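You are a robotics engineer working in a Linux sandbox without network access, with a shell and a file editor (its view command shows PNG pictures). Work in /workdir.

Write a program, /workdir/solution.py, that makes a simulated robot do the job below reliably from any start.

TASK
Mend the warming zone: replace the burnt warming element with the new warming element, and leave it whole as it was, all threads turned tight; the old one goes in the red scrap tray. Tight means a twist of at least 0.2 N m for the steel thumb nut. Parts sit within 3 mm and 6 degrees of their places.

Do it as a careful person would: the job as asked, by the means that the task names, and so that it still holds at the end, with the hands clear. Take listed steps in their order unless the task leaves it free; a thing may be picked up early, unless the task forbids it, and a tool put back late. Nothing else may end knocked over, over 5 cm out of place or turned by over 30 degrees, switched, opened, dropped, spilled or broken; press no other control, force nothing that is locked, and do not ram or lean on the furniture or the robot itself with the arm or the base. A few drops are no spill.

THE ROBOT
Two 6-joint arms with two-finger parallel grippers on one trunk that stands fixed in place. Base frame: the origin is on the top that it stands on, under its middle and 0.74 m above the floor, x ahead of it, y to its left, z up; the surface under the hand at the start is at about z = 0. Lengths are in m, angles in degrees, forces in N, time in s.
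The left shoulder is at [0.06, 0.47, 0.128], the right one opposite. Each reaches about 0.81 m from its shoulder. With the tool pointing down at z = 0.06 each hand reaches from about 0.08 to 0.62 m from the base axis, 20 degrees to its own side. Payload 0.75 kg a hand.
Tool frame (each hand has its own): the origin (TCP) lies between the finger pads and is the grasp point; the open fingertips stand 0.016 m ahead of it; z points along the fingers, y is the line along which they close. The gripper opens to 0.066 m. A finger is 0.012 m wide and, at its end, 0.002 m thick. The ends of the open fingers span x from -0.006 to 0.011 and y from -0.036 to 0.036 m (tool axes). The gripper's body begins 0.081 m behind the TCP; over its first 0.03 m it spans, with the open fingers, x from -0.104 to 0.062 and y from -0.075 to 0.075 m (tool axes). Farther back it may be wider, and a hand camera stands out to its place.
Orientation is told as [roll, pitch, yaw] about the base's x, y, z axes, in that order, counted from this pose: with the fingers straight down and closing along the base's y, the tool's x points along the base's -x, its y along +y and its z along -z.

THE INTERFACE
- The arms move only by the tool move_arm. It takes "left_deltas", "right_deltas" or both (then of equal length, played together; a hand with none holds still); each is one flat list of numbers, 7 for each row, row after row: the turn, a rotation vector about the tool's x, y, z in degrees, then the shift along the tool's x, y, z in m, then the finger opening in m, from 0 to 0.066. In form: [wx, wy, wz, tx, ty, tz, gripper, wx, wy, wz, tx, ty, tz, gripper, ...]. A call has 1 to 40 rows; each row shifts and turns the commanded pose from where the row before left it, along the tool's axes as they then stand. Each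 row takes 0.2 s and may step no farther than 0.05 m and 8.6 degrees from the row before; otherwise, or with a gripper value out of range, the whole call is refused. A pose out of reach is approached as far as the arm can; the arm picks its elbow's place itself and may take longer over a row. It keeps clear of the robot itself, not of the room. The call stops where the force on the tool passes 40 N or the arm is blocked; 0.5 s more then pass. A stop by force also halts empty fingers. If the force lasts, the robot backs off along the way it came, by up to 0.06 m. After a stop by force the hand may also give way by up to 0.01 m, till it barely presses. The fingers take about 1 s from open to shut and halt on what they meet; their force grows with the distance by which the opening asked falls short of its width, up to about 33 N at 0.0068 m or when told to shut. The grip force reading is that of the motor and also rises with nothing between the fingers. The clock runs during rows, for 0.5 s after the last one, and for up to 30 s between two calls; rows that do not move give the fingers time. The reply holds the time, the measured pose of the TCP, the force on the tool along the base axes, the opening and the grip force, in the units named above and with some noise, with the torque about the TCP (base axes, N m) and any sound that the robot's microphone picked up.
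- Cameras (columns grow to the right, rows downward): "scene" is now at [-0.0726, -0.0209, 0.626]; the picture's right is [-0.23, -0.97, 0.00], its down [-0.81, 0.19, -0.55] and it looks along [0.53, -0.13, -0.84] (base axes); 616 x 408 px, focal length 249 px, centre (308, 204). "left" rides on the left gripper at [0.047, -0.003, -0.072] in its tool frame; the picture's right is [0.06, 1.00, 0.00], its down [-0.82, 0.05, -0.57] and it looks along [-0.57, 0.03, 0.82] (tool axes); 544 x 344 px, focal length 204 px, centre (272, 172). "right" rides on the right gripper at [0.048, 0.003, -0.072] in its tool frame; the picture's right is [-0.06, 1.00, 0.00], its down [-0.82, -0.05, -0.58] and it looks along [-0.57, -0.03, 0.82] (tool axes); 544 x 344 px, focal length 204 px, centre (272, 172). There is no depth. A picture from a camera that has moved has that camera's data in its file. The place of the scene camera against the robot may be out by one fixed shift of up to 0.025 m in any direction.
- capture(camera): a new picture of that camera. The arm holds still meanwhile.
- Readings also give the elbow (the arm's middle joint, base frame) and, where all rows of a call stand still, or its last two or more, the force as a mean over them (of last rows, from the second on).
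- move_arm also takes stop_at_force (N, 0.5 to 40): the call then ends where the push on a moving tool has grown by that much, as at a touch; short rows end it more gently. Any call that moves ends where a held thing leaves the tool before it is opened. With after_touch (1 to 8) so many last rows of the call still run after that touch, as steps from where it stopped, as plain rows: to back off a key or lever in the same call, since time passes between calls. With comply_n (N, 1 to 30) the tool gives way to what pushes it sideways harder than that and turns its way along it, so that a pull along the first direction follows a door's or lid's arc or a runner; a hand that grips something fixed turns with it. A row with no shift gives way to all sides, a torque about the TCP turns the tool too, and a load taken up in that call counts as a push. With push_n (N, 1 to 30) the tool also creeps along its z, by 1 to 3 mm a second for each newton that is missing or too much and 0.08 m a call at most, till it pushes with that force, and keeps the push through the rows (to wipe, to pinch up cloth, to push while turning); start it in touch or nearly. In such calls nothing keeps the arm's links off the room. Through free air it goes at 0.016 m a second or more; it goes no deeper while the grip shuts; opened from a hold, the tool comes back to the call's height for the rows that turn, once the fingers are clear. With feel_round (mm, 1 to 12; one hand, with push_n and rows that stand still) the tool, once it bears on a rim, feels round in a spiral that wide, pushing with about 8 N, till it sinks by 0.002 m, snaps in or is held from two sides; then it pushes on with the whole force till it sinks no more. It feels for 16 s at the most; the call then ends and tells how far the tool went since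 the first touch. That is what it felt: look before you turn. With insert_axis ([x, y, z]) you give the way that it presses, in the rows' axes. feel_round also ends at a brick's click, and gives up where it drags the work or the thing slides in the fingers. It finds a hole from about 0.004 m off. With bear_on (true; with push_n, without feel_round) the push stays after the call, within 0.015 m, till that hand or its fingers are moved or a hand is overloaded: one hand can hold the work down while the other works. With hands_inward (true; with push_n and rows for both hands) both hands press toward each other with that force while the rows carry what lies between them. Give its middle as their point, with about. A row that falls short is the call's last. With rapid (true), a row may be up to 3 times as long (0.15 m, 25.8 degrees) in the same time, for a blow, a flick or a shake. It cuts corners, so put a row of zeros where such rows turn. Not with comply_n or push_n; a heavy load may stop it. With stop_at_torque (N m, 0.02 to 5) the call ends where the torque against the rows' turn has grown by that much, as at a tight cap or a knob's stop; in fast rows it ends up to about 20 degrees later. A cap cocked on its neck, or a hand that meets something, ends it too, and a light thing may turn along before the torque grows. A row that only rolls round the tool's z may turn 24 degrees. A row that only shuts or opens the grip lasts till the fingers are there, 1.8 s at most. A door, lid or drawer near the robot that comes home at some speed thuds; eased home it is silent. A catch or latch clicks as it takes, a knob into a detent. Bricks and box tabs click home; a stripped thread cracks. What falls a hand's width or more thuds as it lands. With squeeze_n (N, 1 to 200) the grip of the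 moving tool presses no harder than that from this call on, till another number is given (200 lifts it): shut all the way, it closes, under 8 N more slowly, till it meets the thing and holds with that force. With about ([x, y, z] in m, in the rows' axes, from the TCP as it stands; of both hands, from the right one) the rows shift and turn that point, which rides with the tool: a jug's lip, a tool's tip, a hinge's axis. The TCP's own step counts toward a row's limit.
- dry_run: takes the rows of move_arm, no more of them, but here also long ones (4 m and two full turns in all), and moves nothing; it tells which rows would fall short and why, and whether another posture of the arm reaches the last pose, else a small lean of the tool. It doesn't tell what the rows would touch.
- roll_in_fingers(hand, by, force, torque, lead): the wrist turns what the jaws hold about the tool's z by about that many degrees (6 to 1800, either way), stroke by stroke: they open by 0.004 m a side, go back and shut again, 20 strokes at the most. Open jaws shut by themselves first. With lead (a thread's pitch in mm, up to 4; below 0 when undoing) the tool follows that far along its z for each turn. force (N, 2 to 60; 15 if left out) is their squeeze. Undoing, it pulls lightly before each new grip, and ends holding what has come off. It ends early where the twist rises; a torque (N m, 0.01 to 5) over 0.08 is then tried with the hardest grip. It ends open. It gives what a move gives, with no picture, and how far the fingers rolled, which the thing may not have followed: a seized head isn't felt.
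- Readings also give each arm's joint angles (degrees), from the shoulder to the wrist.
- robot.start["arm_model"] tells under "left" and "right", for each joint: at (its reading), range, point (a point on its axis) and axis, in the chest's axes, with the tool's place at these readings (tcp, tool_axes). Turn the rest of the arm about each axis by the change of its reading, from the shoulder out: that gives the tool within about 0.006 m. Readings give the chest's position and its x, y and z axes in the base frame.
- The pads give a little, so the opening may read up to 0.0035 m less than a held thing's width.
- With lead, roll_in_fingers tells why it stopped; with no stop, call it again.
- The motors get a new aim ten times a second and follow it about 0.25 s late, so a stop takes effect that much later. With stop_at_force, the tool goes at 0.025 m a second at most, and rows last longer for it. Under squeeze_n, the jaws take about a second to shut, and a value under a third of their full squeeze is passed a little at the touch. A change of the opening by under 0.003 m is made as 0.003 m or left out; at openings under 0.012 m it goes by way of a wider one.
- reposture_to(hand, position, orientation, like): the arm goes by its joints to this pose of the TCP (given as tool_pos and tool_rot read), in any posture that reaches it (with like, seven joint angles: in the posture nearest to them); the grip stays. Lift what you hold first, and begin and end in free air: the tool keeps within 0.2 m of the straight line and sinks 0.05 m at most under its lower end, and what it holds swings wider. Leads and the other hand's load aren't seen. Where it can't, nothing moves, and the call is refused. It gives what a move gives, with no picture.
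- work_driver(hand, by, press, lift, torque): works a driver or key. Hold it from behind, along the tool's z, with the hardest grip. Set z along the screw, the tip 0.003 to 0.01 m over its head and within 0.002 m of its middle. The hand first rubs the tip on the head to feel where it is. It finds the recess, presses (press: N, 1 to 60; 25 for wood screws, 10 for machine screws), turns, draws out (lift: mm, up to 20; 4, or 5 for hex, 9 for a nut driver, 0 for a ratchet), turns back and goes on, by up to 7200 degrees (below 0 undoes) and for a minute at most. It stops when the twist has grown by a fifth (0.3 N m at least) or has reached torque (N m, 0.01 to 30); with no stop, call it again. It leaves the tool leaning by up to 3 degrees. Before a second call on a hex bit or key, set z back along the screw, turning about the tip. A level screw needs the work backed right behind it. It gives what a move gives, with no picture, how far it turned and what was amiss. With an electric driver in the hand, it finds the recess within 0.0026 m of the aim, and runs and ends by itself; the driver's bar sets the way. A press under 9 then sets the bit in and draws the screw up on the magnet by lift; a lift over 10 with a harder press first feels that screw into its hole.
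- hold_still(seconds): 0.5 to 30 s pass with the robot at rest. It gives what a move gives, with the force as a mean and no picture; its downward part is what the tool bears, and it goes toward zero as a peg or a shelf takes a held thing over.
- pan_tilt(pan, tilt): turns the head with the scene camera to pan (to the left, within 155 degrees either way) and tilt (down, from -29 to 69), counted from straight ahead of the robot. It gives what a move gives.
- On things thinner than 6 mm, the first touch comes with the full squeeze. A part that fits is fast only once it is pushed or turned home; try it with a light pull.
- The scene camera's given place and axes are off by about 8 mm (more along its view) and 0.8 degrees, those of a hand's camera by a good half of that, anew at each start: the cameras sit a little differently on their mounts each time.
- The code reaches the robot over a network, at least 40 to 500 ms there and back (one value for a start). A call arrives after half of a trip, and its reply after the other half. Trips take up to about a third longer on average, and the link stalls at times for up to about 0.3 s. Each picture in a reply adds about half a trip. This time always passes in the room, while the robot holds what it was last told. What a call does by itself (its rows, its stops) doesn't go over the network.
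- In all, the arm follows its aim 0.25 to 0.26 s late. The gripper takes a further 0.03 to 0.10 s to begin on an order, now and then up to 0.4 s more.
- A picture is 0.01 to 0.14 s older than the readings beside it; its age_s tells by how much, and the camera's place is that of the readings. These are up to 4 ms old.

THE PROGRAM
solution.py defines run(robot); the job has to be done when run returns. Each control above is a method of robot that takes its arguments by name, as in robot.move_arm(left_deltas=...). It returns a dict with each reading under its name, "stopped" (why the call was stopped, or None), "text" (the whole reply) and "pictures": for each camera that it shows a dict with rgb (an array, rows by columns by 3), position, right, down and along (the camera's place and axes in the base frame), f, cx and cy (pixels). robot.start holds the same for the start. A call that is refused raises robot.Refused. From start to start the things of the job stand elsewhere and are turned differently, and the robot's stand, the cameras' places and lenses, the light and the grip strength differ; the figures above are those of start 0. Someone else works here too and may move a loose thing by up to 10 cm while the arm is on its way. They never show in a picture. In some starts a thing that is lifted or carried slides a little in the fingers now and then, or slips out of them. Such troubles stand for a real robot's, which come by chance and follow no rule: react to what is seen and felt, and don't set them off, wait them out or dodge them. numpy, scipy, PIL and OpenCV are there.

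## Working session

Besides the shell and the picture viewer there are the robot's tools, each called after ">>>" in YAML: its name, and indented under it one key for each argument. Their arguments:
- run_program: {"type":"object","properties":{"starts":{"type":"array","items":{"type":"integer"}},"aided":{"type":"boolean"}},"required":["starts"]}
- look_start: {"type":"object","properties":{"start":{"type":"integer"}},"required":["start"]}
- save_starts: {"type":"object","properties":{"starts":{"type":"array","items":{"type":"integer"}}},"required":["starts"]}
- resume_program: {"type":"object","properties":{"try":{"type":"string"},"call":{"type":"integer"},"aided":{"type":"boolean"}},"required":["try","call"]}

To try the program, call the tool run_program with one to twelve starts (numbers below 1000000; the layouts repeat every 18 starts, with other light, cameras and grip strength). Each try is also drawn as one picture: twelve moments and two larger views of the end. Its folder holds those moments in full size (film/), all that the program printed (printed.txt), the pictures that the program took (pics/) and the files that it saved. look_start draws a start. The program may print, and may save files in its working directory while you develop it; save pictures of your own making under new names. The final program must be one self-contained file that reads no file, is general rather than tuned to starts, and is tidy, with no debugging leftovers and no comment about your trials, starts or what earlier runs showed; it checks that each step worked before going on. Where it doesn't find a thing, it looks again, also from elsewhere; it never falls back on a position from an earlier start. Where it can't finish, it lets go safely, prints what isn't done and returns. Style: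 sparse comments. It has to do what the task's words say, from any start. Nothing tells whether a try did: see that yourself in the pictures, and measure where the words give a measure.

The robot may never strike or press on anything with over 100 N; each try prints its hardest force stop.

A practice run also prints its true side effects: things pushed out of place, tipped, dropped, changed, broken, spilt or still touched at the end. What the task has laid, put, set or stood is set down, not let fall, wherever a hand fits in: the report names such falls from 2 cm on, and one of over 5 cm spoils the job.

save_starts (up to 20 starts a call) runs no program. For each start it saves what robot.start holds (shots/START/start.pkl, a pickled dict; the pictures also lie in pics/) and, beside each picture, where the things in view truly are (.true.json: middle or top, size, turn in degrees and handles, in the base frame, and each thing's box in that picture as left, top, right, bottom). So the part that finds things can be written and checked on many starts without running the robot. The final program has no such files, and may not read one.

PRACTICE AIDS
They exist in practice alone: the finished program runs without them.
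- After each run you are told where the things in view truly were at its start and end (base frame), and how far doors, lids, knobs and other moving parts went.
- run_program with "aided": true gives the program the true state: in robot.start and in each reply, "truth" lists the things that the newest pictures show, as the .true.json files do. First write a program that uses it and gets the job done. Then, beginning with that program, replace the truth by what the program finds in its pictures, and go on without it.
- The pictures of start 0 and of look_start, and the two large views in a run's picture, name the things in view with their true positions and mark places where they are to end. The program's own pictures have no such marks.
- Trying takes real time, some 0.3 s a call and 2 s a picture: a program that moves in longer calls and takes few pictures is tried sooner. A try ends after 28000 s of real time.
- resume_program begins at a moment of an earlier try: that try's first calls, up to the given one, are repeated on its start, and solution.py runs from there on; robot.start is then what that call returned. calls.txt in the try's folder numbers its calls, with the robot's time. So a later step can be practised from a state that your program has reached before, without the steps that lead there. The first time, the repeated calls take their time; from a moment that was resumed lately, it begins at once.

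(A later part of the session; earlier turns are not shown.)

```bash
cd /workdir && cat src/50_job.py
```

```text
# ---------------------------------------------------------------- the bench

class Part:
    def __init__(self, name, shape, rest=np.eye(4)):
        self.name, self.shape, self.rest, self.pose = name, shape, rest, None


def level(T, height=0.0):
    return frame([T[0, 3], T[1, 3], height], euler(yaw=yaw_of(T)))


def rim_grasps():
    """Hand poses on an element's wall; the first two keep the terminal in the camera's sight."""
    ways = [(148, 1), (-148, -1)] + [(a, s) for a in (135, -135, 45, -45) for s in (1, -1)]
    return [at(yaw=a) @ hand([0.0602, 0, 0.0245], -90 * s) @ at(pitch=lean) @ at(-1, 0, -8)
            for lean in (0, 15, -15, 30, -30) for a, s in ways]


def head_grasps():
    """Hand poses on the limiter's head, leaning more and more toward the rod for a longer reach."""
    return [at(z=7, pitch=-lean) @ hand([0, 0, 0.016], yaw) @ at(x=-1)
            for yaw in (0, 180) for lean in (0, 10, 20, 30)]


def flat_grasps(pose):
    """Hand poses on the flats of the limiter's head, beside the rod; the first lean least, now and with it upright."""
    grasps = [at(y=11 * side, z=11, roll=-side * angle) @ hand([0, 0, 0.013], yaw) @ at(x=-1)
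              for angle in range(0, 181, 10) for side in (1, -1) for yaw in (90, -90)]
    return sorted(grasps, key=lambda grasp: max(lean_of(grasp), lean_of(pose @ grasp)))


def rod_grasps():
    """Hand poses on the limiter's rod: square to it, or near its tip where it points upward."""
    return [rolled(side * angle, ROD_Z) @ at(x=x, z=ROD_Z, pitch=-lean) @ hand([0, 0, 0.01], yaw) @ at(x=-1)
            for x, lean in ((-35, 0), (-80, 0), (-130, 60), (-130, 75))
            for angle in range(0, 181, 30)[:1 if lean else None] for side in (1, -1) for yaw in (0, 180)]


def lean_of(T):
    return 180 - tilt_of(T)


def finger_points(opening):
    """Points along the ridges of both fingers, the tips first."""
    tips = np.array([(-3, 1, 16), (7, 2, 16), (-3, 2, 16), (2, 2, 16), (7, 1, 16)])
    roots = np.array([(-27, 7, -50), (20, 30, -50), (-18, 22, -50), (-8, 36, -50), (28, 6, -50)])
    points = np.concatenate([tips + k * (roots - tips) for k in np.linspace(0, 0.84, 8)]) * MM + [0, opening / 2, 0]
    return (points[:, None] * [[1, 1, 1], [1, -1, 1]]).reshape(-1, 3)


class Bench:
    """What is known of the things on the table, and the means to find, take and carry them."""

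    def __init__(self, robot):
        self.robot = robot
        self.arms = self.left, self.right = [Arm(side, robot.start, self.call) for side in ("left", "right")]
        self.board = self.head = None
        self.setbacks, self.foiled = 0, []
        self.burnt, self.new = Part("burnt element", BURNT_ELEMENT), Part("new element", NEW_ELEMENT)
        self.limiter, self.tray = Part("limiter", LIMITER, LIMITER_REST), Part("scrap tray", TRAY)
        self.clamps = {arm: Part(f"{arm.side} clamp", CLAMP) for arm in self.arms}
        self.nuts = {arm: Part(f"{arm.side} nut", NUT) for arm in self.arms}
        self.parts = [self.burnt, self.new, self.limiter, self.tray, *self.clamps.values(), *self.nuts.values()]

    def call(self, control, **arguments):
        reply = getattr(self.robot, control)(**arguments)
        if control != "capture":
            for arm in self.arms:
                arm.read(reply)
        return reply

    def things(self, *without):
        return [(part.shape.solids, part.pose) for part in self.parts if part.pose is not None and part not in without]

    def obstacles(self, *without):
        return self.things(*without) + [(BOARD.solids, self.board), (ROBOT, np.eye(4))]

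    def palm_room(self, poses, *without):
        """How near the gripper's body comes to things, to the mast or to what may stand behind the board."""
        palms = np.concatenate([apply(T, PALM) for T in poses])
        return clearance(self.obstacles(*without) + [(BACKDROP, self.board), (MAST_BERTH, np.eye(4))], palms).min()

    def stud(self, arm):
        """The frame of the stud on this arm's side, x toward the element."""
        return self.board @ at(y=STUD_Y * arm.sign, yaw=-90 * arm.sign)

    def nearest(self, pose):
        return min(self.arms, key=lambda arm: np.linalg.norm(pose[:3, 3] - arm.chain.points[0]))

    def use(self, arm):
        for other in self.arms:
            if other is not arm:
                other.rest()

    def overview(self):
        view = View(self.call("capture", camera="scene")["pictures"]["scene"])
        if self.head is not None:
            view.pose = self.board @ self.head
        for arm in self.arms:
            wrist, cube = apply(arm.pose, [0, 0, -0.2]), 0.035 * np.array(list(product((-1, 1), repeat=3)))
            view.cover(np.r_[apply(arm.pose, np.r_[PALM, finger_points(arm.width)]), wrist + cube])
            view.cover(np.r_[wrist + cube, arm.elbow + cube])
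            if arm.load:
                underside = apply(arm.pose @ arm.hold, arm.load.shape.underside)
                view.cover(np.r_[underside, underside + 0.03 * UP])
        return view

    def find_board(self):
        """Turn the head till it sees the board; the head's pictures are set in place by it from then on."""
        self.head = None
        for pan, tilt in ((0, 60), (18, 55), (-18, 55), (0, 45)):
            self.call("pan_tilt", pan=pan, tilt=tilt)
            view = self.overview()
            fit = search([view], BOARD, lying(BOARD, np.eye(4), (0.15, 0.55), (-0.35, 0.35)),
                         spread([10, 10, 15], [0.8, 0.8, 3]), keep=3)
            if fit.share > 0.4 and fit.likeness > 0.45:
                self.board = level(fit.pose) if self.board is None else self.board
                self.head = inv(fit.pose) @ view.pose
                view.pose = self.board @ self.head
                return view
        raise Trouble("the warming zone isn't in sight")

    def find_walls(self, view):
        """Take a wall to stand wherever the table's wood ends beside an arm."""
        def warmths(x, y):
            uv = view.project(np.stack(np.meshgrid(x, y, [0.0]), -1)[:, :, 0])
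            return np.where(view.shows(uv), warmth(sample(view.smooth, uv)), -1)

        wood = np.percentile(warmths(np.arange(0.08, 0.4, 0.01), np.arange(-0.35, 0.35, 0.01)), 60)
        plate = np.median(warmth(sample(view.smooth, view.spots([self.board], border(*PLATE, 14, -12, 9) * MM))))
        beyond = np.arange(0.1, 0.3, 0.004)
        for arm in self.arms:
            row = warmths(np.arange(0.15, 0.55, 0.005), arm.chain.points[0, 1] + arm.sign * beyond)
            wooden = (row > plate + 0.65 * (wood - plate)).sum(1) >= 10
            arm.chain.elbow_room = beyond[max(np.cumprod(wooden).sum() - 3, 0)]

    def anchor(self, arm):
        """Tie an arm's readings to the board; the first arm also says where the board stands."""
        self.use(arm)
        for x, y, z, yaw in ((-50, 50, 220, -45), (-60, 10, 170, 0), (0, 70, 150, -90)):
            goal = self.board @ hand(np.array([x, y * arm.sign, z]) * MM, yaw * arm.sign)
            arm.move(arm.within_reach(goal, spare=0.025))
            if not any(other.drift.seen for other in self.arms):
                view, (bx, by) = arm.picture(), self.board[:2, 3]
                fit = search([view], BOARD, lying(BOARD, np.eye(4), (bx - 0.07, bx + 0.07), (by - 0.07, by + 0.07)),
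                             spread(12, 3), keep=3)
                if fit.share > 0.4:
                    shift = gap(arm.pose, self.board @ inv(fit.pose) @ arm.pose)[:3]
                    self.board = frame(shift * [1, 1, 0]) @ self.board
            self.look(arm)
        if len(arm.drift.seen) < 2:
            raise Trouble(f"the {arm.side} hand doesn't see the warming zone")

    def look(self, arm):
        """A picture from the hand, which brings up to date where the hand is and how it holds its load."""
        view = arm.picture()
        if arm.load:
            self.watch(arm, view)
        if np.linalg.norm((view.eye - self.board[:3, 3])[:2]) < 0.3:
            arm.locate(view, self.board, self.things(self.tray))
        if arm.load:
            arm.load.pose = view.pose @ inv(arm.mount) @ arm.hold
        return view

    def check_hold(self, arm):
        part = arm.load
        part.pose = arm.pose @ arm.hold
        if not arm.holding:
            arm.load = None
            raise Trouble(f"the {part.name} has left the fingers")

    def watch(self, arm, view):
        self.check_hold(arm)
        blocked = view.blocked
        view.blocked = blocked & (arm.load is not self.limiter)
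        fit = follow(view, arm.load.shape, arm.load.pose, arm.hold)
        view.blocked = blocked
        if fit.share > 0.45:
            arm.hold = inv(arm.pose) @ fit.pose
            arm.load.pose = fit.pose

    def candidates(self, views, part, x, y, others):
        """Fits of a part where it was, then lying flat on a stretch of the table, then propped on something there."""
        shape = part.shape
        flat = spread([6, 6, 1], [0.3, 0.3, 6]) if part is self.tray else spread([6, 6, 3], [1, 1, 6])
        if part.pose is not None:
            yield polish(views, shape, part.pose, flat / 4 if part is self.tray else spread(3, 2), others)
        yield search(views, shape, lying(shape, part.rest, x, y), flat, others)
        if part is self.limiter and len(views) > 1:
            rests = [at(z=z, pitch=(tip - z) / 2.6) for z in range(-4, 50, 10) for tip in range(-12, 60, 22)]
            poses = np.concatenate([likeliest(views, shape, lying(shape, rest, x, y)) for rest in rests])
            for angle in (0, 90, -90):
                yield search(views, shape, poses @ rolled(angle, ROD_Z), spread(5, [10, 4, 4]), others, keep=12)
            for z in (11, 25, 35, 45):
                on_end = lying(shape, at(z=z, pitch=90), x, y)
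                yield search(views, shape, on_end, spread(4, [10, 2, 2]), others, keep=12)
        elif part in (self.burnt, self.new):
            poses = np.concatenate([lying(shape, at(z=z), x, y) for z in (0, 15, 30)])
            yield search(views, shape, poses, spread([6, 6, 10], [8, 8, 6]), others)

    def seek(self, views, part, x, y):
        others, fit = self.things(self.tray, self.burnt, self.new, part), None
        for other in self.candidates(views, part, x, y, others):
            fit = other if fit is None or other.merit > fit.merit + 0.05 else fit
            if fit.merit > 1.5:
                break
        if len(views) > 1 and part is not self.tray:
            fit = best_turn(views, part.shape, fit, others)
        bars = {self.tray: (0.3, 0.6, 0.0), self.limiter: (0.2, 1.15, 0.45)}.get(part, (0.4, 1.1, 0.0))
        if np.less((fit.likeness, fit.merit, fit.weakest), bars).any():
            return False
        part.pose = fit.pose
        return True

    def seek_from_head(self, part):
        return self.seek([self.overview()], part, (0.04, 0.56), (-0.52, 0.52))

    def things_moved(self, load):
        """Follow the loose things with the head; True where one no longer lies where it did."""
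        view, moved = self.overview(), False
        for part in (self.new, self.tray, self.limiter):
            if part is load:
                continue
            before, stretch = part.pose, part.pose[:2, 3:] + [-0.12, 0.12]
            bar = view.likeness(part.shape, [before])[0] + 0.1
            if view.likeness(part.shape, lying(part.shape, part.rest, *stretch)).max() > bar:
                self.seek([view], part, *stretch)
            if np.linalg.norm(gap(part.pose, before)[:2]) > 0.01 and view.likeness(part.shape, [part.pose])[0] > bar:
                moved = True
            else:
                part.pose = before
        return moved

    def hover(self, arm, point, aside, height):
        """Look down on a point from one side, and from as near to it as the arm gets."""
        arm.rise()
        aside += (0, 30, -30)[self.setbacks // 2 % 3]
        yaw = np.degrees(np.arctan2(*(point - arm.chain.points[0])[1::-1])) + aside * arm.sign
        for ahead, turn in product((0, 0.03, 0.06, 0.1), (0, 25, -25)):
            goal = arm.within_reach(hand([point[0] + ahead, point[1], height], yaw + turn) @ at(x=30), spare=0.02)
            if clearance([(ROBOT + MAST_BERTH, np.eye(4))], apply(goal, PALM)).min() > 0.011:
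                break
        arm.move(goal, grip=Arm.OPEN)
        return self.look(arm)

    def find(self, arm, part):
        """Find a part in two of the hand's pictures: where it was last, where the head sees it, then all round."""
        self.use(arm)

        def places():
            if part.pose is not None:
                yield part.pose[:3, 3]
            arm.rest()
            if self.seek_from_head(part):
                yield part.pose[:3, 3]
            for x, y in ((0.3, 0.3), (0.17, 0.22), (0.17, 0.05), (0.33, 0.1), (0.28, -0.05)):
                yield np.array([x, y * arm.sign, 0])

        for place in places():
            for _ in range(2):
                views = [self.hover(arm, place, aside, height) for aside, height in ((-50, 0.2), (50, 0.17))]
                if not self.seek(views, part, *(place[:2, None] + [-0.13, 0.13])):
                    break
                if np.linalg.norm((part.pose[:3, 3] - place)[:2]) < 0.05:
                    return
                place = part.pose[:3, 3]
        raise Trouble(f"the {part.name} isn't to be found")

    def track(self, view, part, shift=2.5, turn=1.5):
        others = self.things(self.tray, self.burnt, self.new, part)
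        fit = Fit([view], part.shape, part.pose, spread(shift, turn), others, (8, 5, 3, 2, 2))
        if fit.share < 0.7:
            other = polish([view], part.shape, part.pose, spread(1.5 * shift, 2 * turn), others)
            fit = other if other.merit > fit.merit + 0.1 else fit
        if fit.merit < 0.85 and fit.share < 0.5 or fit.weakest < 0.25:
            raise Trouble(f"the {part.name} isn't where it was")
        part.pose = fit.pose

    def widths(self, part, grasp):
        """What the fingers read when shut on a part, and the opening with which they go round it."""
        if part is not self.limiter:
            return 0.0086, 0.026
        if grasp[0, 3] < -0.025:
            return 0.003, 0.026
        return (0.0367, 0.056) if abs(grasp[1, 1]) > 0.7 else (0.0207, 0.04)

    def grasp_room(self, arm, part, pose, grasp):
        T = pose @ grasp
        if lean_of(T) > 43 or not arm.reaches(T) or not arm.reaches(raised(T, 0.04)):
            return -1.0
        fingers = apply(T, finger_points(self.widths(part, grasp)[1]))
        palm = self.palm_room([T, T @ at(z=-55)], part)
        return min(*clearance(self.obstacles(part, self.tray), fingers), *fingers[:, 2], palm / 4)

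    def choose_grasp(self, arm, part, target):
        """Of the grasps that haven't failed, the first with room here and at the target, or here, or the roomiest."""
        grasps = head_grasps() * int(abs(part.pose[2, 1]) < 0.45) + flat_grasps(part.pose) + rod_grasps()
        grasps = grasps if part is self.limiter else rim_grasps()
        grasps = [grasp for grasp in grasps if all(apart(part.pose @ grasp, T) > 0.015 for T in self.foiled)] or grasps
        room = partial(self.grasp_room, arm, part)
        for there in ([] if target is None else [target]) + [part.pose]:
            for grasp in grasps:
                if room(part.pose, grasp) > 2 * MM and room(there, grasp) >= 0:
                    return grasp
        grasp = max(grasps, key=partial(room, part.pose))
        if room(part.pose, grasp) < -4 * MM:
            self.foiled.clear()
            raise Trouble(f"the {part.name} is out of the {arm.side} hand's reach")
        return grasp

    def take(self, arm, part, target=None):
        """Grip a part that has just been seen, following it on the way down."""
        grasp = self.choose_grasp(arm, part, target)
        self.foiled.append(part.pose @ grasp)
        width, opening = self.widths(part, grasp)
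        above = part.pose @ grasp @ at(z=-55)
        arm.move(arm.within_reach(raised(above, max(0.13 - above[2, 3], 0))), grip=opening)
        for height in (55, 24):
            goal = part.pose @ grasp @ at(z=-height)
            if height < 30 or arm.reaches(goal, 0.003):
                arm.settle(goal, 1.2, 1 + (height < 30), speed=0.1)
                self.track(self.look(arm), part)
        arm.settle(part.pose @ grasp @ at(z=-22), 1.2, 2)
        arm.settle(part.pose @ grasp, 0.9, 2, upright=0.8, speed=0.03)
        self.track(self.look(arm), part, 1.5, 1.0)
        if arm.settle(part.pose @ grasp, 0.8, 5, upright=0.8) > 3:
            raise Trouble(f"the fingers don't get round the {part.name}")
        arm.jaws(0.0)
        if abs(arm.width - width) > 0.004:
            arm.jaws(opening)
            raise Trouble(f"the fingers missed the {part.name}")
        self.foiled.pop()
        arm.load, arm.hold = part, inv(arm.pose) @ part.pose
        self.look(arm)

    def release(self, arm):
        if arm.load:
            arm.load.pose = arm.pose @ arm.hold
        arm.relax()
        if not arm.grip:
            arm.jaws(min(arm.width + 0.012, Arm.OPEN))
        arm.load = None
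        arm.move(arm.within_reach(arm.pose @ at(z=-24), 1.05, 0.0), speed=0.05)

    def route(self, arm, target):
        """Poses of the load on the lowest way that passes over everything."""
        start, grasp, obstacles = arm.load.pose, inv(arm.hold), self.obstacles(arm.load)
        end = arm.posture(raised(target, 0.02) @ grasp)
        if arm.chain.room(end) < 1:
            raise Trouble(f"the {arm.side} hand can't bring the {arm.load.name} there")
        turn = arm.turn(arm.q, end)
        *_, sine, cosine = Rotation.from_matrix(target[:3, :3] @ start[:3, :3].T).as_quat()
        turn += wrap(2 * np.degrees(np.arctan2(sine, cosine)) - turn)
        lean = rotvec(start[:3, :3].T @ euler(yaw=-turn) @ target[:3, :3])
        a, b = start[:3, 3], target[:3, 3]
        side = np.sign(apply(inv(self.board), a + b - self.board[:3, 3])[1])
        arc = apply(self.board, np.array([(-60, 10), (-105, 65), (-105, 130)]) @ [[1, 0, 0], [0, side, 0]] * MM)
        body = np.r_[arm.load.shape.underside, apply(grasp, PALM)]
        best = None
        for via, pace in product(([], arc, arc[::-1]), ((0, 1), (0, 0.4), (0.6, 1))):
            corners = np.array([a, *via, b]) * [1, 1, 0]
            length = np.r_[0, np.cumsum(np.linalg.norm(np.diff(corners, axis=0), axis=1))] + 1e-6
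            n = int(max(length[-1] / 0.02, abs(turn) / (pace[1] - pace[0]) / 7, 16 * np.linalg.norm(lean), 2))
            poses = [frame([np.interp(k * length[-1], length, c) for c in corners.T],
                           euler(yaw=turn * np.interp(k, pace, (0, 1))) @ start[:3, :3]
                           @ Rotation.from_rotvec(lean * min(1, 3 * k)).as_matrix()) for k in np.linspace(0, 1, n + 1)]
            points = np.array([apply(T, body) for T in poses])
            heights = 0.014 - points[..., 2].min(1)
            for z in np.arange(0.01, 0.15, 0.004):
                close = clearance(obstacles, points.reshape(-1, 3) + z * UP).reshape(n + 1, -1).min(1) < 0.011
                heights = np.maximum(heights, close * (z + 0.004))
            heights[[0, -1]] = np.maximum(heights[[0, -1]], [a[2], b[2] + 0.012])
            heights = maximum_filter1d(heights, 3)
            if heights.max() > 0.14:
                continue
            cost, poses = heights.max() + 0.05 * length[-1], [raised(T, z) for T, z in zip(poses, heights)]
            cost += 0.1 * (self.palm_room([T @ grasp for T in poses], arm.load) <= 0)
            if best is None or cost < best[0] - 1e-4:
                try:
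                    arm.plan([T @ grasp for T in poses], 1.0, 200.0)
                    best = cost, poses
                except Trouble:
                    continue
        if best is None:
            raise Trouble(f"there is no free way for the {arm.load.name}")
        return best[1]

    def carry(self, arm, where):
        """Bring the load over the pose that where() names, checking the hold and the way; returns that pose."""
        for _ in range(6):
            target, hold = where(), arm.hold
            poses = self.route(arm, target)
            for leg in [poses[:1], *np.array_split(poses[1:], len(poses) // 14 + 1)]:
                arm.move(*(T @ inv(arm.hold) for T in leg), speed=0.11 if len(leg) > 1 else 0.05)
                if len(leg) == 1:
                    arm.settle(leg[0] @ inv(arm.hold), 2.5, 1, upright=1)
                self.look(arm)
                if self.things_moved(arm.load) or apart(hold, arm.hold, 0.12) > 0.008:
                    break
            else:
                return target
        raise Trouble(f"the {arm.load.name} keeps sliding")

    def bring(self, arm, target, tolerance, looks=3, point=np.zeros(3)):
        """Hold the load at a pose, as the camera sees it."""
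        for _ in range(looks):
            arm.settle(target @ inv(arm.hold), tolerance, 3, 0.35, apply(arm.hold, point), speed=0.04)
            self.look(arm)
            miss = untwist(inv(target @ frame(point)) @ arm.load.pose @ frame(point))
            if np.linalg.norm(miss * [1, 1, 0.35, 0.03, 0.03, 0.05]) < 1.2 * tolerance * MM:
                return

    def set_down(self, arm, target):
        self.bring(arm, raised(target, 0.009), 2.0, 1)
        arm.feel(-22)
        self.release(arm)

    def put_aside(self, arm):
        part = arm.load
        self.set_down(arm, self.carry(arm, partial(self.free_spot, arm)))
        part.pose = level(part.pose) @ part.rest

    def free_spot(self, arm):
        """A pose for the load on bare table: well away from other things, well within reach and not far off."""
        part, grasp = arm.load, inv(arm.hold)
        rests = [part.rest @ tip for a in range(0, 181, 5) for tip in (rolled(a), rolled(-a), at(pitch=min(a, 50)))]
        rest = min(rests, key=lambda T: max(lean_of(T @ grasp) - 43, 30 - apply(T @ grasp, PALM)[:, 2].min() / MM, 0))
        poses = np.array([at(x, y, yaw=yaw) @ rest for x in range(95, int(self.board[0, 3] / MM) + 60, 10)
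                          for y in range(-300, 301, 20) for yaw in range(0, 360, 30)])
        body = np.r_[part.shape.underside[::3], apply(grasp, finger_points(arm.width + 0.02)[:4])]
        points = (body @ poses[:, :3, :3].transpose(0, 2, 1) + poses[:, None, :3, 3]) * [1, 1, 0] + 0.005 * UP
        room = clearance(self.obstacles(part), points.reshape(-1, 3)).reshape(len(poses), -1).min(1)
        free = (room > 0.008) & (points[..., 0].min(1) > 0.05) & (points[..., 0].max(1) < self.board[0, 3] + 0.1)
        poses, room = poses[free], room[free]
        far = np.array([apart(part.pose, T) for T in poses])
        stretch = np.linalg.norm((poses @ grasp)[:, :2, 3] - arm.chain.points[0, :2], axis=1)
        for T in poses[np.argsort(0.1 * far - np.minimum(room, 0.045) + np.maximum(stretch, 0.5))[:400]]:
            if arm.reaches(T @ grasp, 0.03) and self.palm_room([T @ grasp], part) > 0.012:
                with suppress(Trouble):
                    self.route(arm, T)
                    return T
        raise Trouble(f"there is no room to put the {part.name} down")
```

```bash
cd /workdir && mkdir -p snap/032 && cp src/*.py snap/032/ && cat src/[1-6]*.py > solution.py && grep -n -i "truth\|pickle\|open(\|DROP\|trace" solution.py
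```

```text
277:BACKDROP = [Box((0, 300), (-450, 450), (0, 400), at(x=125, pitch=30)), Box((-900, 900), (-900, 900), (-90, 15))]
1088:        return clearance(self.obstacles(*without) + [(BACKDROP, self.board), (MAST_BERTH, np.eye(4))], palms).min()
```

>>> run_program:
  starts: [39,40,41,42,43,44,45,46,47,48,49,50]

```text
start 39: the program ran to its end; ended at 896 s after 640 calls; force stops 0; side effects: none; picture: runs/032_start39/film.png
truly, at the start (base frame, m): new warming element middle [0.218, 0.306, 0.015], turned 19.0 degrees; hold-down clamp middle [0.333, 0.146, 0.049], turned -90.0 degrees; hold-down clamp middle [0.333, -0.016, 0.049], turned 90.0 degrees; heat limiter middle [0.349, 0.065, 0.041], turned -90.0 degrees; steel thumb nut middle [0.333, 0.16, 0.062], turned -90.0 degrees; steel thumb nut middle [0.333, -0.03, 0.062], turned -90.0 degrees; burnt warming element middle [0.325, 0.065, 0.029], turned -90.0 degrees; red scrap tray top [0.339, -0.246, 0.004], turned -59.0 degrees; red scrap tray middle [0.339, -0.246, 0.015], turned -59.0 degrees; warming zone leaflet middle [0.64, 0.004, 0.133], turned -100.0 degrees
truly, at the end (base frame, m): new warming element middle [0.326, 0.065, 0.029], turned -90.0 degrees; hold-down clamp middle [0.333, 0.146, 0.049], turned -90.0 degrees; hold-down clamp middle [0.333, -0.016, 0.049], turned 90.0 degrees; heat limiter middle [0.349, 0.065, 0.041], turned -90.0 degrees; steel thumb nut middle [0.333, 0.16, 0.062], turned -85.0 degrees; steel thumb nut middle [0.333, -0.03, 0.062], turned -86.0 degrees; burnt warming element middle [0.335, -0.239, 0.019], turned -103.0 degrees; red scrap tray top [0.339, -0.246, 0.004], turned -59.0 degrees; red scrap tray middle [0.339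, -0.246, 0.015], turned -59.0 degrees; white burner switch middle [0.382, -0.51, 0.026], turned -84.0 degrees; white burner switch middle [0.287, -0.511, 0.026], turned -97.0 degrees; red pilot light middle [0.463, -0.563, 0.018], turned 90.0 degrees; brown burner switch middle [0.382, -0.595, 0.026], turned -93.0 degrees; brown burner switch middle [0.287, -0.595, 0.026], turned -86.0 degrees; lamp holder middle [0.463, -0.585, 0.01], turned -90.0 degrees; orange pilot light middle [0.463, -0.607, 0.018], turned 90.0 degrees
Trouble: the left hand was stopped: stopped in row 4 (left hand): the held thing left the tool; the commanded pose is now the measured one.
Trouble: the limiter has left the fingers.
The left nut is tight at 0.38 N m.
The right nut is tight at 0.41 N m.
The warming zone is mended.

start 40: the program ran to its end; ended at 1082 s after 670 calls; force stops 0; side effects: none; picture: runs/032_start40/film.png
truly, at the start (base frame, m): new warming element middle [0.232, 0.228, 0.015], turned 148.0 degrees; hold-down clamp middle [0.333, 0.046, 0.049], turned -90.0 degrees; hold-down clamp middle [0.333, -0.116, 0.049], turned 90.0 degrees; heat limiter middle [0.349, -0.035, 0.041], turned -90.0 degrees; steel thumb nut middle [0.333, 0.06, 0.062], turned -90.0 degrees; steel thumb nut middle [0.333, -0.13, 0.062], turned -90.0 degrees; burnt warming element middle [0.325, -0.035, 0.029], turned -90.0 degrees; red scrap tray top [0.291, -0.332, 0.004], turned -125.0 degrees; warming zone leaflet middle [0.576, -0.036, 0.133], turned -90.0 degrees; red scrap tray middle [0.291, -0.332, 0.015], turned -125.0 degrees
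truly, at the end (base frame, m): new warming element middle [0.325, -0.035, 0.029], turned -90.0 degrees; hold-down clamp middle [0.333, 0.047, 0.049], turned -90.0 degrees; hold-down clamp middle [0.333, -0.117, 0.049], turned 90.0 degrees; heat limiter middle [0.349, -0.035, 0.041], turned -90.0 degrees; steel thumb nut middle [0.333, 0.06, 0.062], turned -101.0 degrees; steel thumb nut middle [0.333, -0.13, 0.062], turned -100.0 degrees; burnt warming element middle [0.289, -0.337, 0.019], turned -81.0 degrees; red scrap tray top [0.291, -0.332, 0.004], turned -125.0 degrees; red scrap tray middle [0.291, -0.332, 0.015], turned -125.0 degrees; white burner switch middle [0.287, -0.611, 0.026], turned -97.0 degrees; white burner switch middle [0.382, -0.61, 0.026], turned -84.0 degrees; warming zone leaflet middle [0.576, -0.036, 0.133], turned -90.0 degrees; brown burner switch middle [0.287, -0.695, 0.026], turned -86.0 degrees; brown burner switch middle [0.382, -0.695, 0.026], turned -93.0 degrees; lamp holder middle [0.463, -0.685, 0.01], turned -90.0 degrees
The left nut is tight at 0.41 N m.
The right nut is tight at 0.40 N m.
The warming zone is mended.

start 41: the program ran to its end; ended at 1065 s after 684 calls; force stops 0; side effects: none; picture: runs/032_start41/film.png
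truly, at the start (base frame, m): new warming element middle [0.274, 0.292, 0.015], turned 4.0 degrees; hold-down clamp middle [0.283, 0.046, 0.049], turned -90.0 degrees; hold-down clamp middle [0.283, -0.116, 0.049], turned 90.0 degrees; heat limiter middle [0.299, -0.035, 0.041], turned -90.0 degrees; steel thumb nut middle [0.283, 0.06, 0.062], turned -90.0 degrees; steel thumb nut middle [0.283, -0.13, 0.062], turned -90.0 degrees; burnt warming element middle [0.275, -0.035, 0.029], turned -90.0 degrees; red scrap tray top [0.225, -0.297, 0.004], turned -83.0 degrees; white burner switch middle [0.332, -0.61, 0.026], turned -84.0 degrees; red pilot light middle [0.413, -0.663, 0.018], turned 90.0 degrees; white burner switch middle [0.237, -0.611, 0.026], turned -97.0 degrees; lamp holder middle [0.413, -0.685, 0.01], turned -90.0 degrees; orange pilot light middle [0.413, -0.707, 0.018], turned 90.0 degrees; brown burner switch middle [0.332, -0.695, 0.026], turned -93.0 degrees; warming zone leaflet middle [0.501, -0.135, 0.133], turned -91.0 degrees; red scrap tray middle [0.225, -0.297, 0.015], turned -83.0 degrees
truly, at the end (base frame, m): new warming element middle [0.275, -0.036, 0.029], turned -91.0 degrees; hold-down clamp middle [0.283, 0.047, 0.049], turned -90.0 degrees; hold-down clamp middle [0.284, -0.116, 0.049], turned 88.0 degrees; heat limiter middle [0.299, -0.035, 0.041], turned -90.0 degrees; steel thumb nut middle [0.283, 0.06, 0.062], turned -84.0 degrees; steel thumb nut middle [0.283, -0.13, 0.062], turned -100.0 degrees; burnt warming element middle [0.221, -0.303, 0.019], turned -129.0 degrees; red scrap tray top [0.225, -0.297, 0.004], turned -83.0 degrees; red scrap tray middle [0.225, -0.297, 0.015], turned -83.0 degrees;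 warming zone leaflet middle [0.501, -0.135, 0.133], turned -91.0 degrees; white burner switch middle [0.332, -0.61, 0.026], turned -84.0 degrees; white burner switch middle [0.237, -0.611, 0.026], turned -97.0 degrees; lamp holder middle [0.413, -0.685, 0.01], turned -90.0 degrees; brown burner switch middle [0.332, -0.695, 0.026], turned -93.0 degrees; brown burner switch middle [0.237, -0.695, 0.026], turned -86.0 degrees
The left nut is tight at 0.40 N m.
The right nut is tight at 0.41 N m.
The warming zone is mended.

start 42: the program ran to its end; ended at 957 s after 652 calls; force stops 0; side effects: none; picture: runs/032_start42/film.png
truly, at the start (base frame, m): new warming element middle [0.37, 0.212, 0.015], turned -114.0 degrees; hold-down clamp middle [0.333, 0.046, 0.049], turned -90.0 degrees; hold-down clamp middle [0.333, -0.116, 0.049], turned 90.0 degrees; heat limiter middle [0.349, -0.035, 0.041], turned -90.0 degrees; steel thumb nut middle [0.333, 0.06, 0.062], turned -90.0 degrees; steel thumb nut middle [0.333, -0.13, 0.062], turned -90.0 degrees; burnt warming element middle [0.325, -0.035, 0.029], turned -90.0 degrees; red scrap tray top [0.304, -0.379, 0.004], turned -82.0 degrees; red scrap tray middle [0.304, -0.379, 0.015], turned -82.0 degrees; warming zone leaflet middle [0.601, -0.159, 0.133], turned -98.0 degrees; white burner switch middle [0.382, -0.61, 0.026], turned -84.0 degrees; white burner switch middle [0.287, -0.611, 0.026], turned -97.0 degrees
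truly, at the end (base frame, m): new warming element middle [0.325, -0.035, 0.029], turned -90.0 degrees; hold-down clamp middle [0.333, 0.047, 0.049], turned -90.0 degrees; hold-down clamp middle [0.333, -0.116, 0.049], turned 89.0 degrees; heat limiter middle [0.349, -0.034, 0.041], turned -90.0 degrees; steel thumb nut middle [0.333, 0.06, 0.062], turned -88.0 degrees; steel thumb nut middle [0.333, -0.13, 0.062], turned -88.0 degrees; burnt warming element middle [0.299, -0.381, 0.019], turned -128.0 degrees; red scrap tray top [0.304, -0.379, 0.004], turned -82.0 degrees; red scrap tray middle [0.304, -0.379, 0.015], turned -82.0 degrees; white burner switch middle [0.382, -0.61, 0.026], turned -84.0 degrees; white burner switch middle [0.287, -0.611, 0.026], turned -97.0 degrees; warming zone leaflet middle [0.601, -0.159, 0.133], turned -98.0 degrees; brown burner switch middle [0.382, -0.695, 0.026], turned -93.0 degrees; brown burner switch middle [0.287, -0.695, 0.026], turned -86.0 degrees; lamp holder middle [0.463, -0.685, 0.01], turned -90.0 degrees
Trouble: the left hand was stopped: stopped in row 6 (left hand): the held thing left the tool; the commanded pose is now the measured one.
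The left nut is tight at 0.39 N m.
The right nut is tight at 0.39 N m.
The warming zone is mended.

start 43: the program ran to its end; ended at 970 s after 608 calls; force stops 0; side effects: none; picture: runs/032_start43/film.png
truly, at the start (base frame, m): new warming element middle [0.228, 0.27, 0.015], turned 85.0 degrees; hold-down clamp middle [0.333, 0.046, 0.049], turned -90.0 degrees; hold-down clamp middle [0.333, -0.116, 0.049], turned 90.0 degrees; heat limiter middle [0.349, -0.035, 0.041], turned -90.0 degrees; steel thumb nut middle [0.333, 0.06, 0.062], turned -90.0 degrees; steel thumb nut middle [0.333, -0.13, 0.062], turned -90.0 degrees; burnt warming element middle [0.325, -0.035, 0.029], turned -90.0 degrees; red scrap tray top [0.359, -0.364, 0.004], turned -127.0 degrees; red scrap tray middle [0.359, -0.364, 0.015], turned -127.0 degrees; warming zone leaflet middle [0.623, 0.052, 0.133], turned -84.0 degrees
truly, at the end (base frame, m): new warming element middle [0.325, -0.035, 0.029], turned -90.0 degrees; hold-down clamp middle [0.333, 0.047, 0.049], turned -91.0 degrees; hold-down clamp middle [0.333, -0.117, 0.049], turned 90.0 degrees; heat limiter middle [0.349, -0.036, 0.041], turned -89.0 degrees; steel thumb nut middle [0.333, 0.06, 0.062], turned -86.0 degrees; steel thumb nut middle [0.333, -0.13, 0.062], turned -88.0 degrees; burnt warming element middle [0.36, -0.368, 0.019], turned -82.0 degrees; red scrap tray top [0.359, -0.364, 0.004], turned -127.0 degrees; red scrap tray middle [0.359, -0.364, 0.015], turned -127.0 degrees; white burner switch middle [0.382, -0.61, 0.026], turned -84.0 degrees; white burner switch middle [0.287, -0.611, 0.026], turned -97.0 degrees; red pilot light middle [0.463, -0.663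, 0.018], turned 90.0 degrees; brown burner switch middle [0.382, -0.695, 0.026], turned -93.0 degrees; brown burner switch middle [0.287, -0.695, 0.026], turned -86.0 degrees; lamp holder middle [0.463, -0.685, 0.01], turned -90.0 degrees; warming zone leaflet middle [0.623, 0.052, 0.133], turned -84.0 degrees
The left nut is tight at 0.39 N m.
The right nut is tight at 0.45 N m.
The warming zone is mended.

start 44: the program ran to its end; ended at 974 s after 635 calls; force stops 0; side effects: none; picture: runs/032_start44/film.png
truly, at the start (base frame, m): new warming element middle [0.21, 0.275, 0.015], turned 121.0 degrees; hold-down clamp middle [0.283, 0.097, 0.049], turned -90.0 degrees; hold-down clamp middle [0.283, -0.066, 0.049], turned 90.0 degrees; heat limiter middle [0.299, 0.015, 0.041], turned -90.0 degrees; steel thumb nut middle [0.283, 0.11, 0.062], turned -90.0 degrees; steel thumb nut middle [0.283, -0.08, 0.062], turned -90.0 degrees; burnt warming element middle [0.275, 0.015, 0.029], turned -90.0 degrees; red scrap tray top [0.285, -0.285, 0.004], turned -86.0 degrees; red scrap tray middle [0.285, -0.285, 0.015], turned -86.0 degrees; warming zone leaflet middle [0.584, -0.05, 0.133], turned -84.0 degrees
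truly, at the end (base frame, m): new warming element middle [0.276, 0.015, 0.029], turned -90.0 degrees; hold-down clamp middle [0.283, 0.096, 0.049], turned -90.0 degrees; hold-down clamp middle [0.283, -0.067, 0.049], turned 91.0 degrees; heat limiter middle [0.299, 0.015, 0.041], turned -90.0 degrees; steel thumb nut middle [0.283, 0.11, 0.062], turned -91.0 degrees; steel thumb nut middle [0.283, -0.08, 0.062], turned -100.0 degrees; burnt warming element middle [0.284, -0.288, 0.019], turned -131.0 degrees; red scrap tray top [0.285, -0.285, 0.004], turned -86.0 degrees; red scrap tray middle [0.285, -0.285, 0.015], turned -86.0 degrees; white burner switch middle [0.333, -0.559, 0.026], turned -84.0 degrees; white burner switch middle [0.238, -0.56, 0.026], turned -97.0 degrees; red pilot light middle [0.413, -0.613, 0.018], turned 90.0 degrees; brown burner switch middle [0.333, -0.645, 0.026], turned -93.0 degrees; lamp holder middle [0.413, -0.635, 0.01], turned -90.0 degrees; orange pilot light middle [0.413, -0.657, 0.018], turned 90.0 degrees; warming zone leaflet middle [0.584, -0.05, 0.133], turned -84.0 degrees
The left nut is tight at 0.39 N m.
The right nut is tight at 0.40 N m.
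The warming zone is mended.

start 45: the program ran to its end; ended at 868 s after 656 calls; force stops 0; side effects: none; picture: runs/032_start45/film.png
truly, at the start (base frame, m): new warming element middle [0.254, 0.294, 0.015], turned 147.0 degrees; hold-down clamp middle [0.283, 0.096, 0.049], turned -90.0 degrees; hold-down clamp middle [0.283, -0.066, 0.049], turned 90.0 degrees; heat limiter middle [0.299, 0.015, 0.041], turned -90.0 degrees; steel thumb nut middle [0.283, 0.11, 0.062], turned -90.0 degrees; steel thumb nut middle [0.283, -0.08, 0.062], turned -90.0 degrees; burnt warming element middle [0.275, 0.015, 0.029], turned -90.0 degrees; red scrap tray top [0.213, -0.257, 0.004], turned -99.0 degrees; warming zone leaflet middle [0.547, 0.005, 0.133], turned -95.0 degrees; red scrap tray middle [0.213, -0.257, 0.015], turned -99.0 degrees
truly, at the end (base frame, m): new warming element middle [0.275, 0.016, 0.029], turned -90.0 degrees; hold-down clamp middle [0.283, 0.096, 0.049], turned -90.0 degrees; hold-down clamp middle [0.283, -0.066, 0.049], turned 91.0 degrees; heat limiter middle [0.299, 0.015, 0.041], turned -90.0 degrees; steel thumb nut middle [0.283, 0.11, 0.062], turned -103.0 degrees; steel thumb nut middle [0.283, -0.08, 0.062], turned -100.0 degrees; burnt warming element middle [0.218, -0.259, 0.019], turned -53.0 degrees; red scrap tray top [0.213, -0.257, 0.004], turned -99.0 degrees; red scrap tray middle [0.213, -0.257, 0.015], turned -99.0 degrees; white burner switch middle [0.332, -0.56, 0.026], turned -84.0 degrees; white burner switch middle [0.237, -0.561, 0.026], turned -97.0 degrees; red pilot light middle [0.413, -0.613, 0.018], turned 90.0 degrees; brown burner switch middle [0.332, -0.645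, 0.026], turned -93.0 degrees; lamp holder middle [0.413, -0.635, 0.01], turned -90.0 degrees; orange pilot light middle [0.413, -0.657, 0.018], turned 90.0 degrees; brown burner switch middle [0.237, -0.645, 0.026], turned -86.0 degrees
The left nut is tight at 0.41 N m.
The right nut is tight at 0.41 N m.
The warming zone is mended.

start 46: the program ran to its end; ended at 1236 s after 734 calls; force stops 0; side effects: none; picture: runs/032_start46/film.png
truly, at the start (base frame, m): new warming element middle [0.214, 0.239, 0.015], turned -103.0 degrees; hold-down clamp middle [0.283, 0.097, 0.049], turned -90.0 degrees; hold-down clamp middle [0.283, -0.066, 0.049], turned 90.0 degrees; heat limiter middle [0.299, 0.015, 0.041], turned -90.0 degrees; steel thumb nut middle [0.283, 0.11, 0.062], turned -90.0 degrees; steel thumb nut middle [0.283, -0.08, 0.062], turned -90.0 degrees; burnt warming element middle [0.275, 0.015, 0.029], turned -90.0 degrees; red scrap tray top [0.261, -0.259, 0.004], turned -85.0 degrees; red scrap tray middle [0.261, -0.259, 0.015], turned -85.0 degrees; warming zone leaflet middle [0.589, -0.022, 0.133], turned -94.0 degrees
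truly, at the end (base frame, m): new warming element middle [0.275, 0.015, 0.029], turned -90.0 degrees; hold-down clamp middle [0.283, 0.096, 0.049], turned -90.0 degrees; hold-down clamp middle [0.283, -0.067, 0.049], turned 89.0 degrees; heat limiter middle [0.299, 0.015, 0.041], turned -90.0 degrees; steel thumb nut middle [0.283, 0.11, 0.062], turned -87.0 degrees; steel thumb nut middle [0.283, -0.08, 0.062], turned -86.0 degrees; burnt warming element middle [0.256, -0.264, 0.019], turned -131.0 degrees; red scrap tray top [0.261, -0.259, 0.004], turned -85.0 degrees; red scrap tray middle [0.261, -0.259, 0.015], turned -85.0 degrees; white burner switch middle [0.333, -0.559, 0.026], turned -84.0 degrees; white burner switch middle [0.238, -0.56, 0.026], turned -97.0 degrees; red pilot light middle [0.413, -0.613, 0.018], turned 90.0 degrees; brown burner switch middle [0.333, -0.645, 0.026], turned -93.0 degrees; lamp holder middle [0.413, -0.635, 0.01], turned -90.0 degrees; orange pilot light middle [0.413, -0.657, 0.018], turned 90.0 degrees; brown burner switch middle [0.238, -0.645, 0.026], turned -86.0 degrees
Trouble: the left hand can't bring the limiter there.
Trouble: the left hand was stopped: stopped in row 5 (left hand): the held thing left the tool; the commanded pose is now the measured one.
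The left nut is tight at 0.39 N m.
The right nut is tight at 0.42 N m.
The warming zone is mended.

start 47: the program ran to its end; ended at 881 s after 679 calls; force stops 0; side effects: none; picture: runs/032_start47/film.png
truly, at the start (base frame, m): new warming element middle [0.303, 0.349, 0.015], turned -151.0 degrees; hold-down clamp middle [0.333, 0.147, 0.049], turned -90.0 degrees; hold-down clamp middle [0.333, -0.016, 0.049], turned 90.0 degrees; heat limiter middle [0.349, 0.065, 0.041], turned -90.0 degrees; steel thumb nut middle [0.333, 0.16, 0.062], turned -90.0 degrees; steel thumb nut middle [0.333, -0.03, 0.062], turned -90.0 degrees; burnt warming element middle [0.325, 0.065, 0.029], turned -90.0 degrees; red scrap tray top [0.262, -0.268, 0.004], turned -90.0 degrees; warming zone leaflet middle [0.583, 0.093, 0.133], turned -101.0 degrees; red scrap tray middle [0.262, -0.268, 0.015], turned -90.0 degrees
truly, at the end (base frame, m): new warming element middle [0.325, 0.066, 0.029], turned -90.0 degrees; hold-down clamp middle [0.333, 0.147, 0.049], turned -90.0 degrees; hold-down clamp middle [0.333, -0.017, 0.049], turned 89.0 degrees; heat limiter middle [0.349, 0.065, 0.041], turned -90.0 degrees; steel thumb nut middle [0.333, 0.16, 0.062], turned -99.0 degrees; steel thumb nut middle [0.333, -0.03, 0.062], turned -85.0 degrees; burnt warming element middle [0.258, -0.259, 0.019], turned -136.0 degrees; red scrap tray top [0.262, -0.268, 0.004], turned -90.0 degrees; red scrap tray middle [0.262, -0.268, 0.015], turned -90.0 degrees; white burner switch middle [0.383, -0.509, 0.026], turned -84.0 degrees; white burner switch middle [0.288, -0.51, 0.026], turned -97.0 degrees; red pilot light middle [0.463, -0.563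, 0.018], turned 90.0 degrees; brown burner switch middle [0.383, -0.595, 0.026], turned -93.0 degrees; brown burner switch middle [0.288, -0.595, 0.026], turned -86.0 degrees; lamp holder middle [0.463, -0.585, 0.01], turned -90.0 degrees; orange pilot light middle [0.463, -0.607, 0.018], turned 90.0 degrees
The left nut is tight at 0.39 N m.
The right nut is tight at 0.40 N m.
The warming zone is mended.

start 48: the program ran to its end; ended at 890 s after 624 calls; force stops 0; side effects: none; picture: runs/032_start48/film.png
truly, at the start (base frame, m): new warming element middle [0.189, 0.311, 0.015], turned -150.0 degrees; hold-down clamp middle [0.283, 0.096, 0.049], turned -90.0 degrees; hold-down clamp middle [0.283, -0.066, 0.049], turned 90.0 degrees; heat limiter middle [0.299, 0.015, 0.041], turned -90.0 degrees; steel thumb nut middle [0.283, 0.11, 0.062], turned -90.0 degrees; steel thumb nut middle [0.283, -0.08, 0.062], turned -90.0 degrees; burnt warming element middle [0.275, 0.015, 0.029], turned -90.0 degrees; red scrap tray top [0.252, -0.333, 0.004], turned -66.0 degrees; warming zone leaflet middle [0.519, 0.134, 0.133], turned -86.0 degrees; red scrap tray middle [0.252, -0.333, 0.015], turned -66.0 degrees
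truly, at the end (base frame, m): new warming element middle [0.275, 0.014, 0.029], turned -90.0 degrees; hold-down clamp middle [0.283, 0.096, 0.049], turned -90.0 degrees; hold-down clamp middle [0.283, -0.066, 0.049], turned 89.0 degrees; heat limiter middle [0.299, 0.014, 0.041], turned -89.0 degrees; steel thumb nut middle [0.283, 0.11, 0.062], turned -99.0 degrees; steel thumb nut middle [0.283, -0.08, 0.062], turned -101.0 degrees; burnt warming element middle [0.252, -0.34, 0.019], turned -111.0 degrees; red scrap tray top [0.252, -0.332, 0.004], turned -66.0 degrees; red scrap tray middle [0.252, -0.332, 0.015], turned -66.0 degrees; warming zone leaflet middle [0.519, 0.134, 0.133], turned -86.0 degrees; white burner switch middle [0.332, -0.56, 0.026], turned -84.0 degrees; white burner switch middle [0.237, -0.561, 0.026], turned -97.0 degrees; red pilot light middle [0.413, -0.613, 0.018], turned 90.0 degrees; brown burner switch middle [0.332, -0.645, 0.026], turned -93.0 degrees; lamp holder middle [0.413, -0.635, 0.01], turned -90.0 degrees; brown burner switch middle [0.237, -0.645, 0.026], turned -86.0 degrees
The left nut is tight at 0.38 N m.
The right nut is tight at 0.39 N m.
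The warming zone is mended.

start 49: the program ran to its end; ended at 891 s after 635 calls; force stops 0; side effects: none; picture: runs/032_start49/film.png
truly, at the start (base frame, m): new warming element middle [0.15, 0.268, 0.015], turned 21.0 degrees; hold-down clamp middle [0.283, 0.097, 0.049], turned -90.0 degrees; hold-down clamp middle [0.283, -0.066, 0.049], turned 90.0 degrees; heat limiter middle [0.299, 0.015, 0.041], turned -90.0 degrees; steel thumb nut middle [0.283, 0.11, 0.062], turned -90.0 degrees; steel thumb nut middle [0.283, -0.08, 0.062], turned -90.0 degrees; burnt warming element middle [0.275, 0.015, 0.029], turned -90.0 degrees; red scrap tray top [0.353, -0.31, 0.004], turned -82.0 degrees; red scrap tray middle [0.353, -0.31, 0.015], turned -82.0 degrees; warming zone leaflet middle [0.595, 0.045, 0.133], turned -80.0 degrees
truly, at the end (base frame, m): new warming element middle [0.275, 0.015, 0.029], turned -90.0 degrees; hold-down clamp middle [0.283, 0.097, 0.049], turned -90.0 degrees; hold-down clamp middle [0.283, -0.067, 0.049], turned 89.0 degrees; heat limiter middle [0.299, 0.015, 0.041], turned -90.0 degrees; steel thumb nut middle [0.283, 0.11, 0.062], turned -88.0 degrees; steel thumb nut middle [0.283, -0.08, 0.062], turned -86.0 degrees; burnt warming element middle [0.348, -0.31, 0.019], turned -127.0 degrees; red scrap tray top [0.353, -0.31, 0.004], turned -82.0 degrees; red scrap tray middle [0.353, -0.31, 0.015], turned -82.0 degrees; white burner switch middle [0.333, -0.559, 0.026], turned -84.0 degrees; white burner switch middle [0.238, -0.56, 0.026], turned -97.0 degrees; red pilot light middle [0.413, -0.613, 0.018], turned 90.0 degrees; lamp holder middle [0.413, -0.635, 0.01], turned -90.0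 degrees; brown burner switch middle [0.333, -0.645, 0.026], turned -93.0 degrees; brown burner switch middle [0.238, -0.645, 0.026], turned -86.0 degrees; warming zone leaflet middle [0.595, 0.045, 0.133], turned -80.0 degrees
The left nut is tight at 0.39 N m.
The right nut is tight at 0.41 N m.
The warming zone is mended.

start 50: the program ran to its end; ended at 995 s after 597 calls; force stops 0; side effects: none; picture: runs/032_start50/film.png
truly, at the start (base frame, m): new warming element middle [0.343, 0.346, 0.015], turned -18.0 degrees; hold-down clamp middle [0.333, 0.147, 0.049], turned -90.0 degrees; hold-down clamp middle [0.333, -0.016, 0.049], turned 90.0 degrees; heat limiter middle [0.349, 0.065, 0.041], turned -90.0 degrees; steel thumb nut middle [0.333, 0.16, 0.062], turned -90.0 degrees; steel thumb nut middle [0.333, -0.03, 0.062], turned -90.0 degrees; burnt warming element middle [0.325, 0.065, 0.029], turned -90.0 degrees; red scrap tray top [0.197, -0.243, 0.004], turned -117.0 degrees; warming zone leaflet middle [0.585, -0.039, 0.133], turned -81.0 degrees; red scrap tray middle [0.197, -0.243, 0.015], turned -117.0 degrees
truly, at the end (base frame, m): new warming element middle [0.326, 0.065, 0.029], turned -90.0 degrees; hold-down clamp middle [0.333, 0.147, 0.049], turned -90.0 degrees; hold-down clamp middle [0.333, -0.017, 0.049], turned 90.0 degrees; heat limiter middle [0.349, 0.065, 0.041], turned -90.0 degrees; steel thumb nut middle [0.333, 0.16, 0.062], turned -85.0 degrees; steel thumb nut middle [0.333, -0.03, 0.062], turned -98.0 degrees; burnt warming element middle [0.197, -0.238, 0.019], turned -72.0 degrees; red scrap tray top [0.197, -0.243, 0.004], turned -117.0 degrees; red scrap tray middle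 [0.197, -0.243, 0.015], turned -117.0 degrees; white burner switch middle [0.288, -0.51, 0.026], turned -97.0 degrees; white burner switch middle [0.383, -0.509, 0.026], turned -84.0 degrees; red pilot light middle [0.463, -0.563, 0.018], turned 90.0 degrees; brown burner switch middle [0.288, -0.595, 0.026], turned -86.0 degrees; brown burner switch middle [0.383, -0.595, 0.026], turned -93.0 degrees; lamp holder middle [0.463, -0.585, 0.01], turned -90.0 degrees; orange pilot light middle [0.463, -0.607, 0.018], turned 90.0 degrees
The left nut is tight at 0.40 N m.
The right nut is tight at 0.39 N m.
The warming zone is mended.
```

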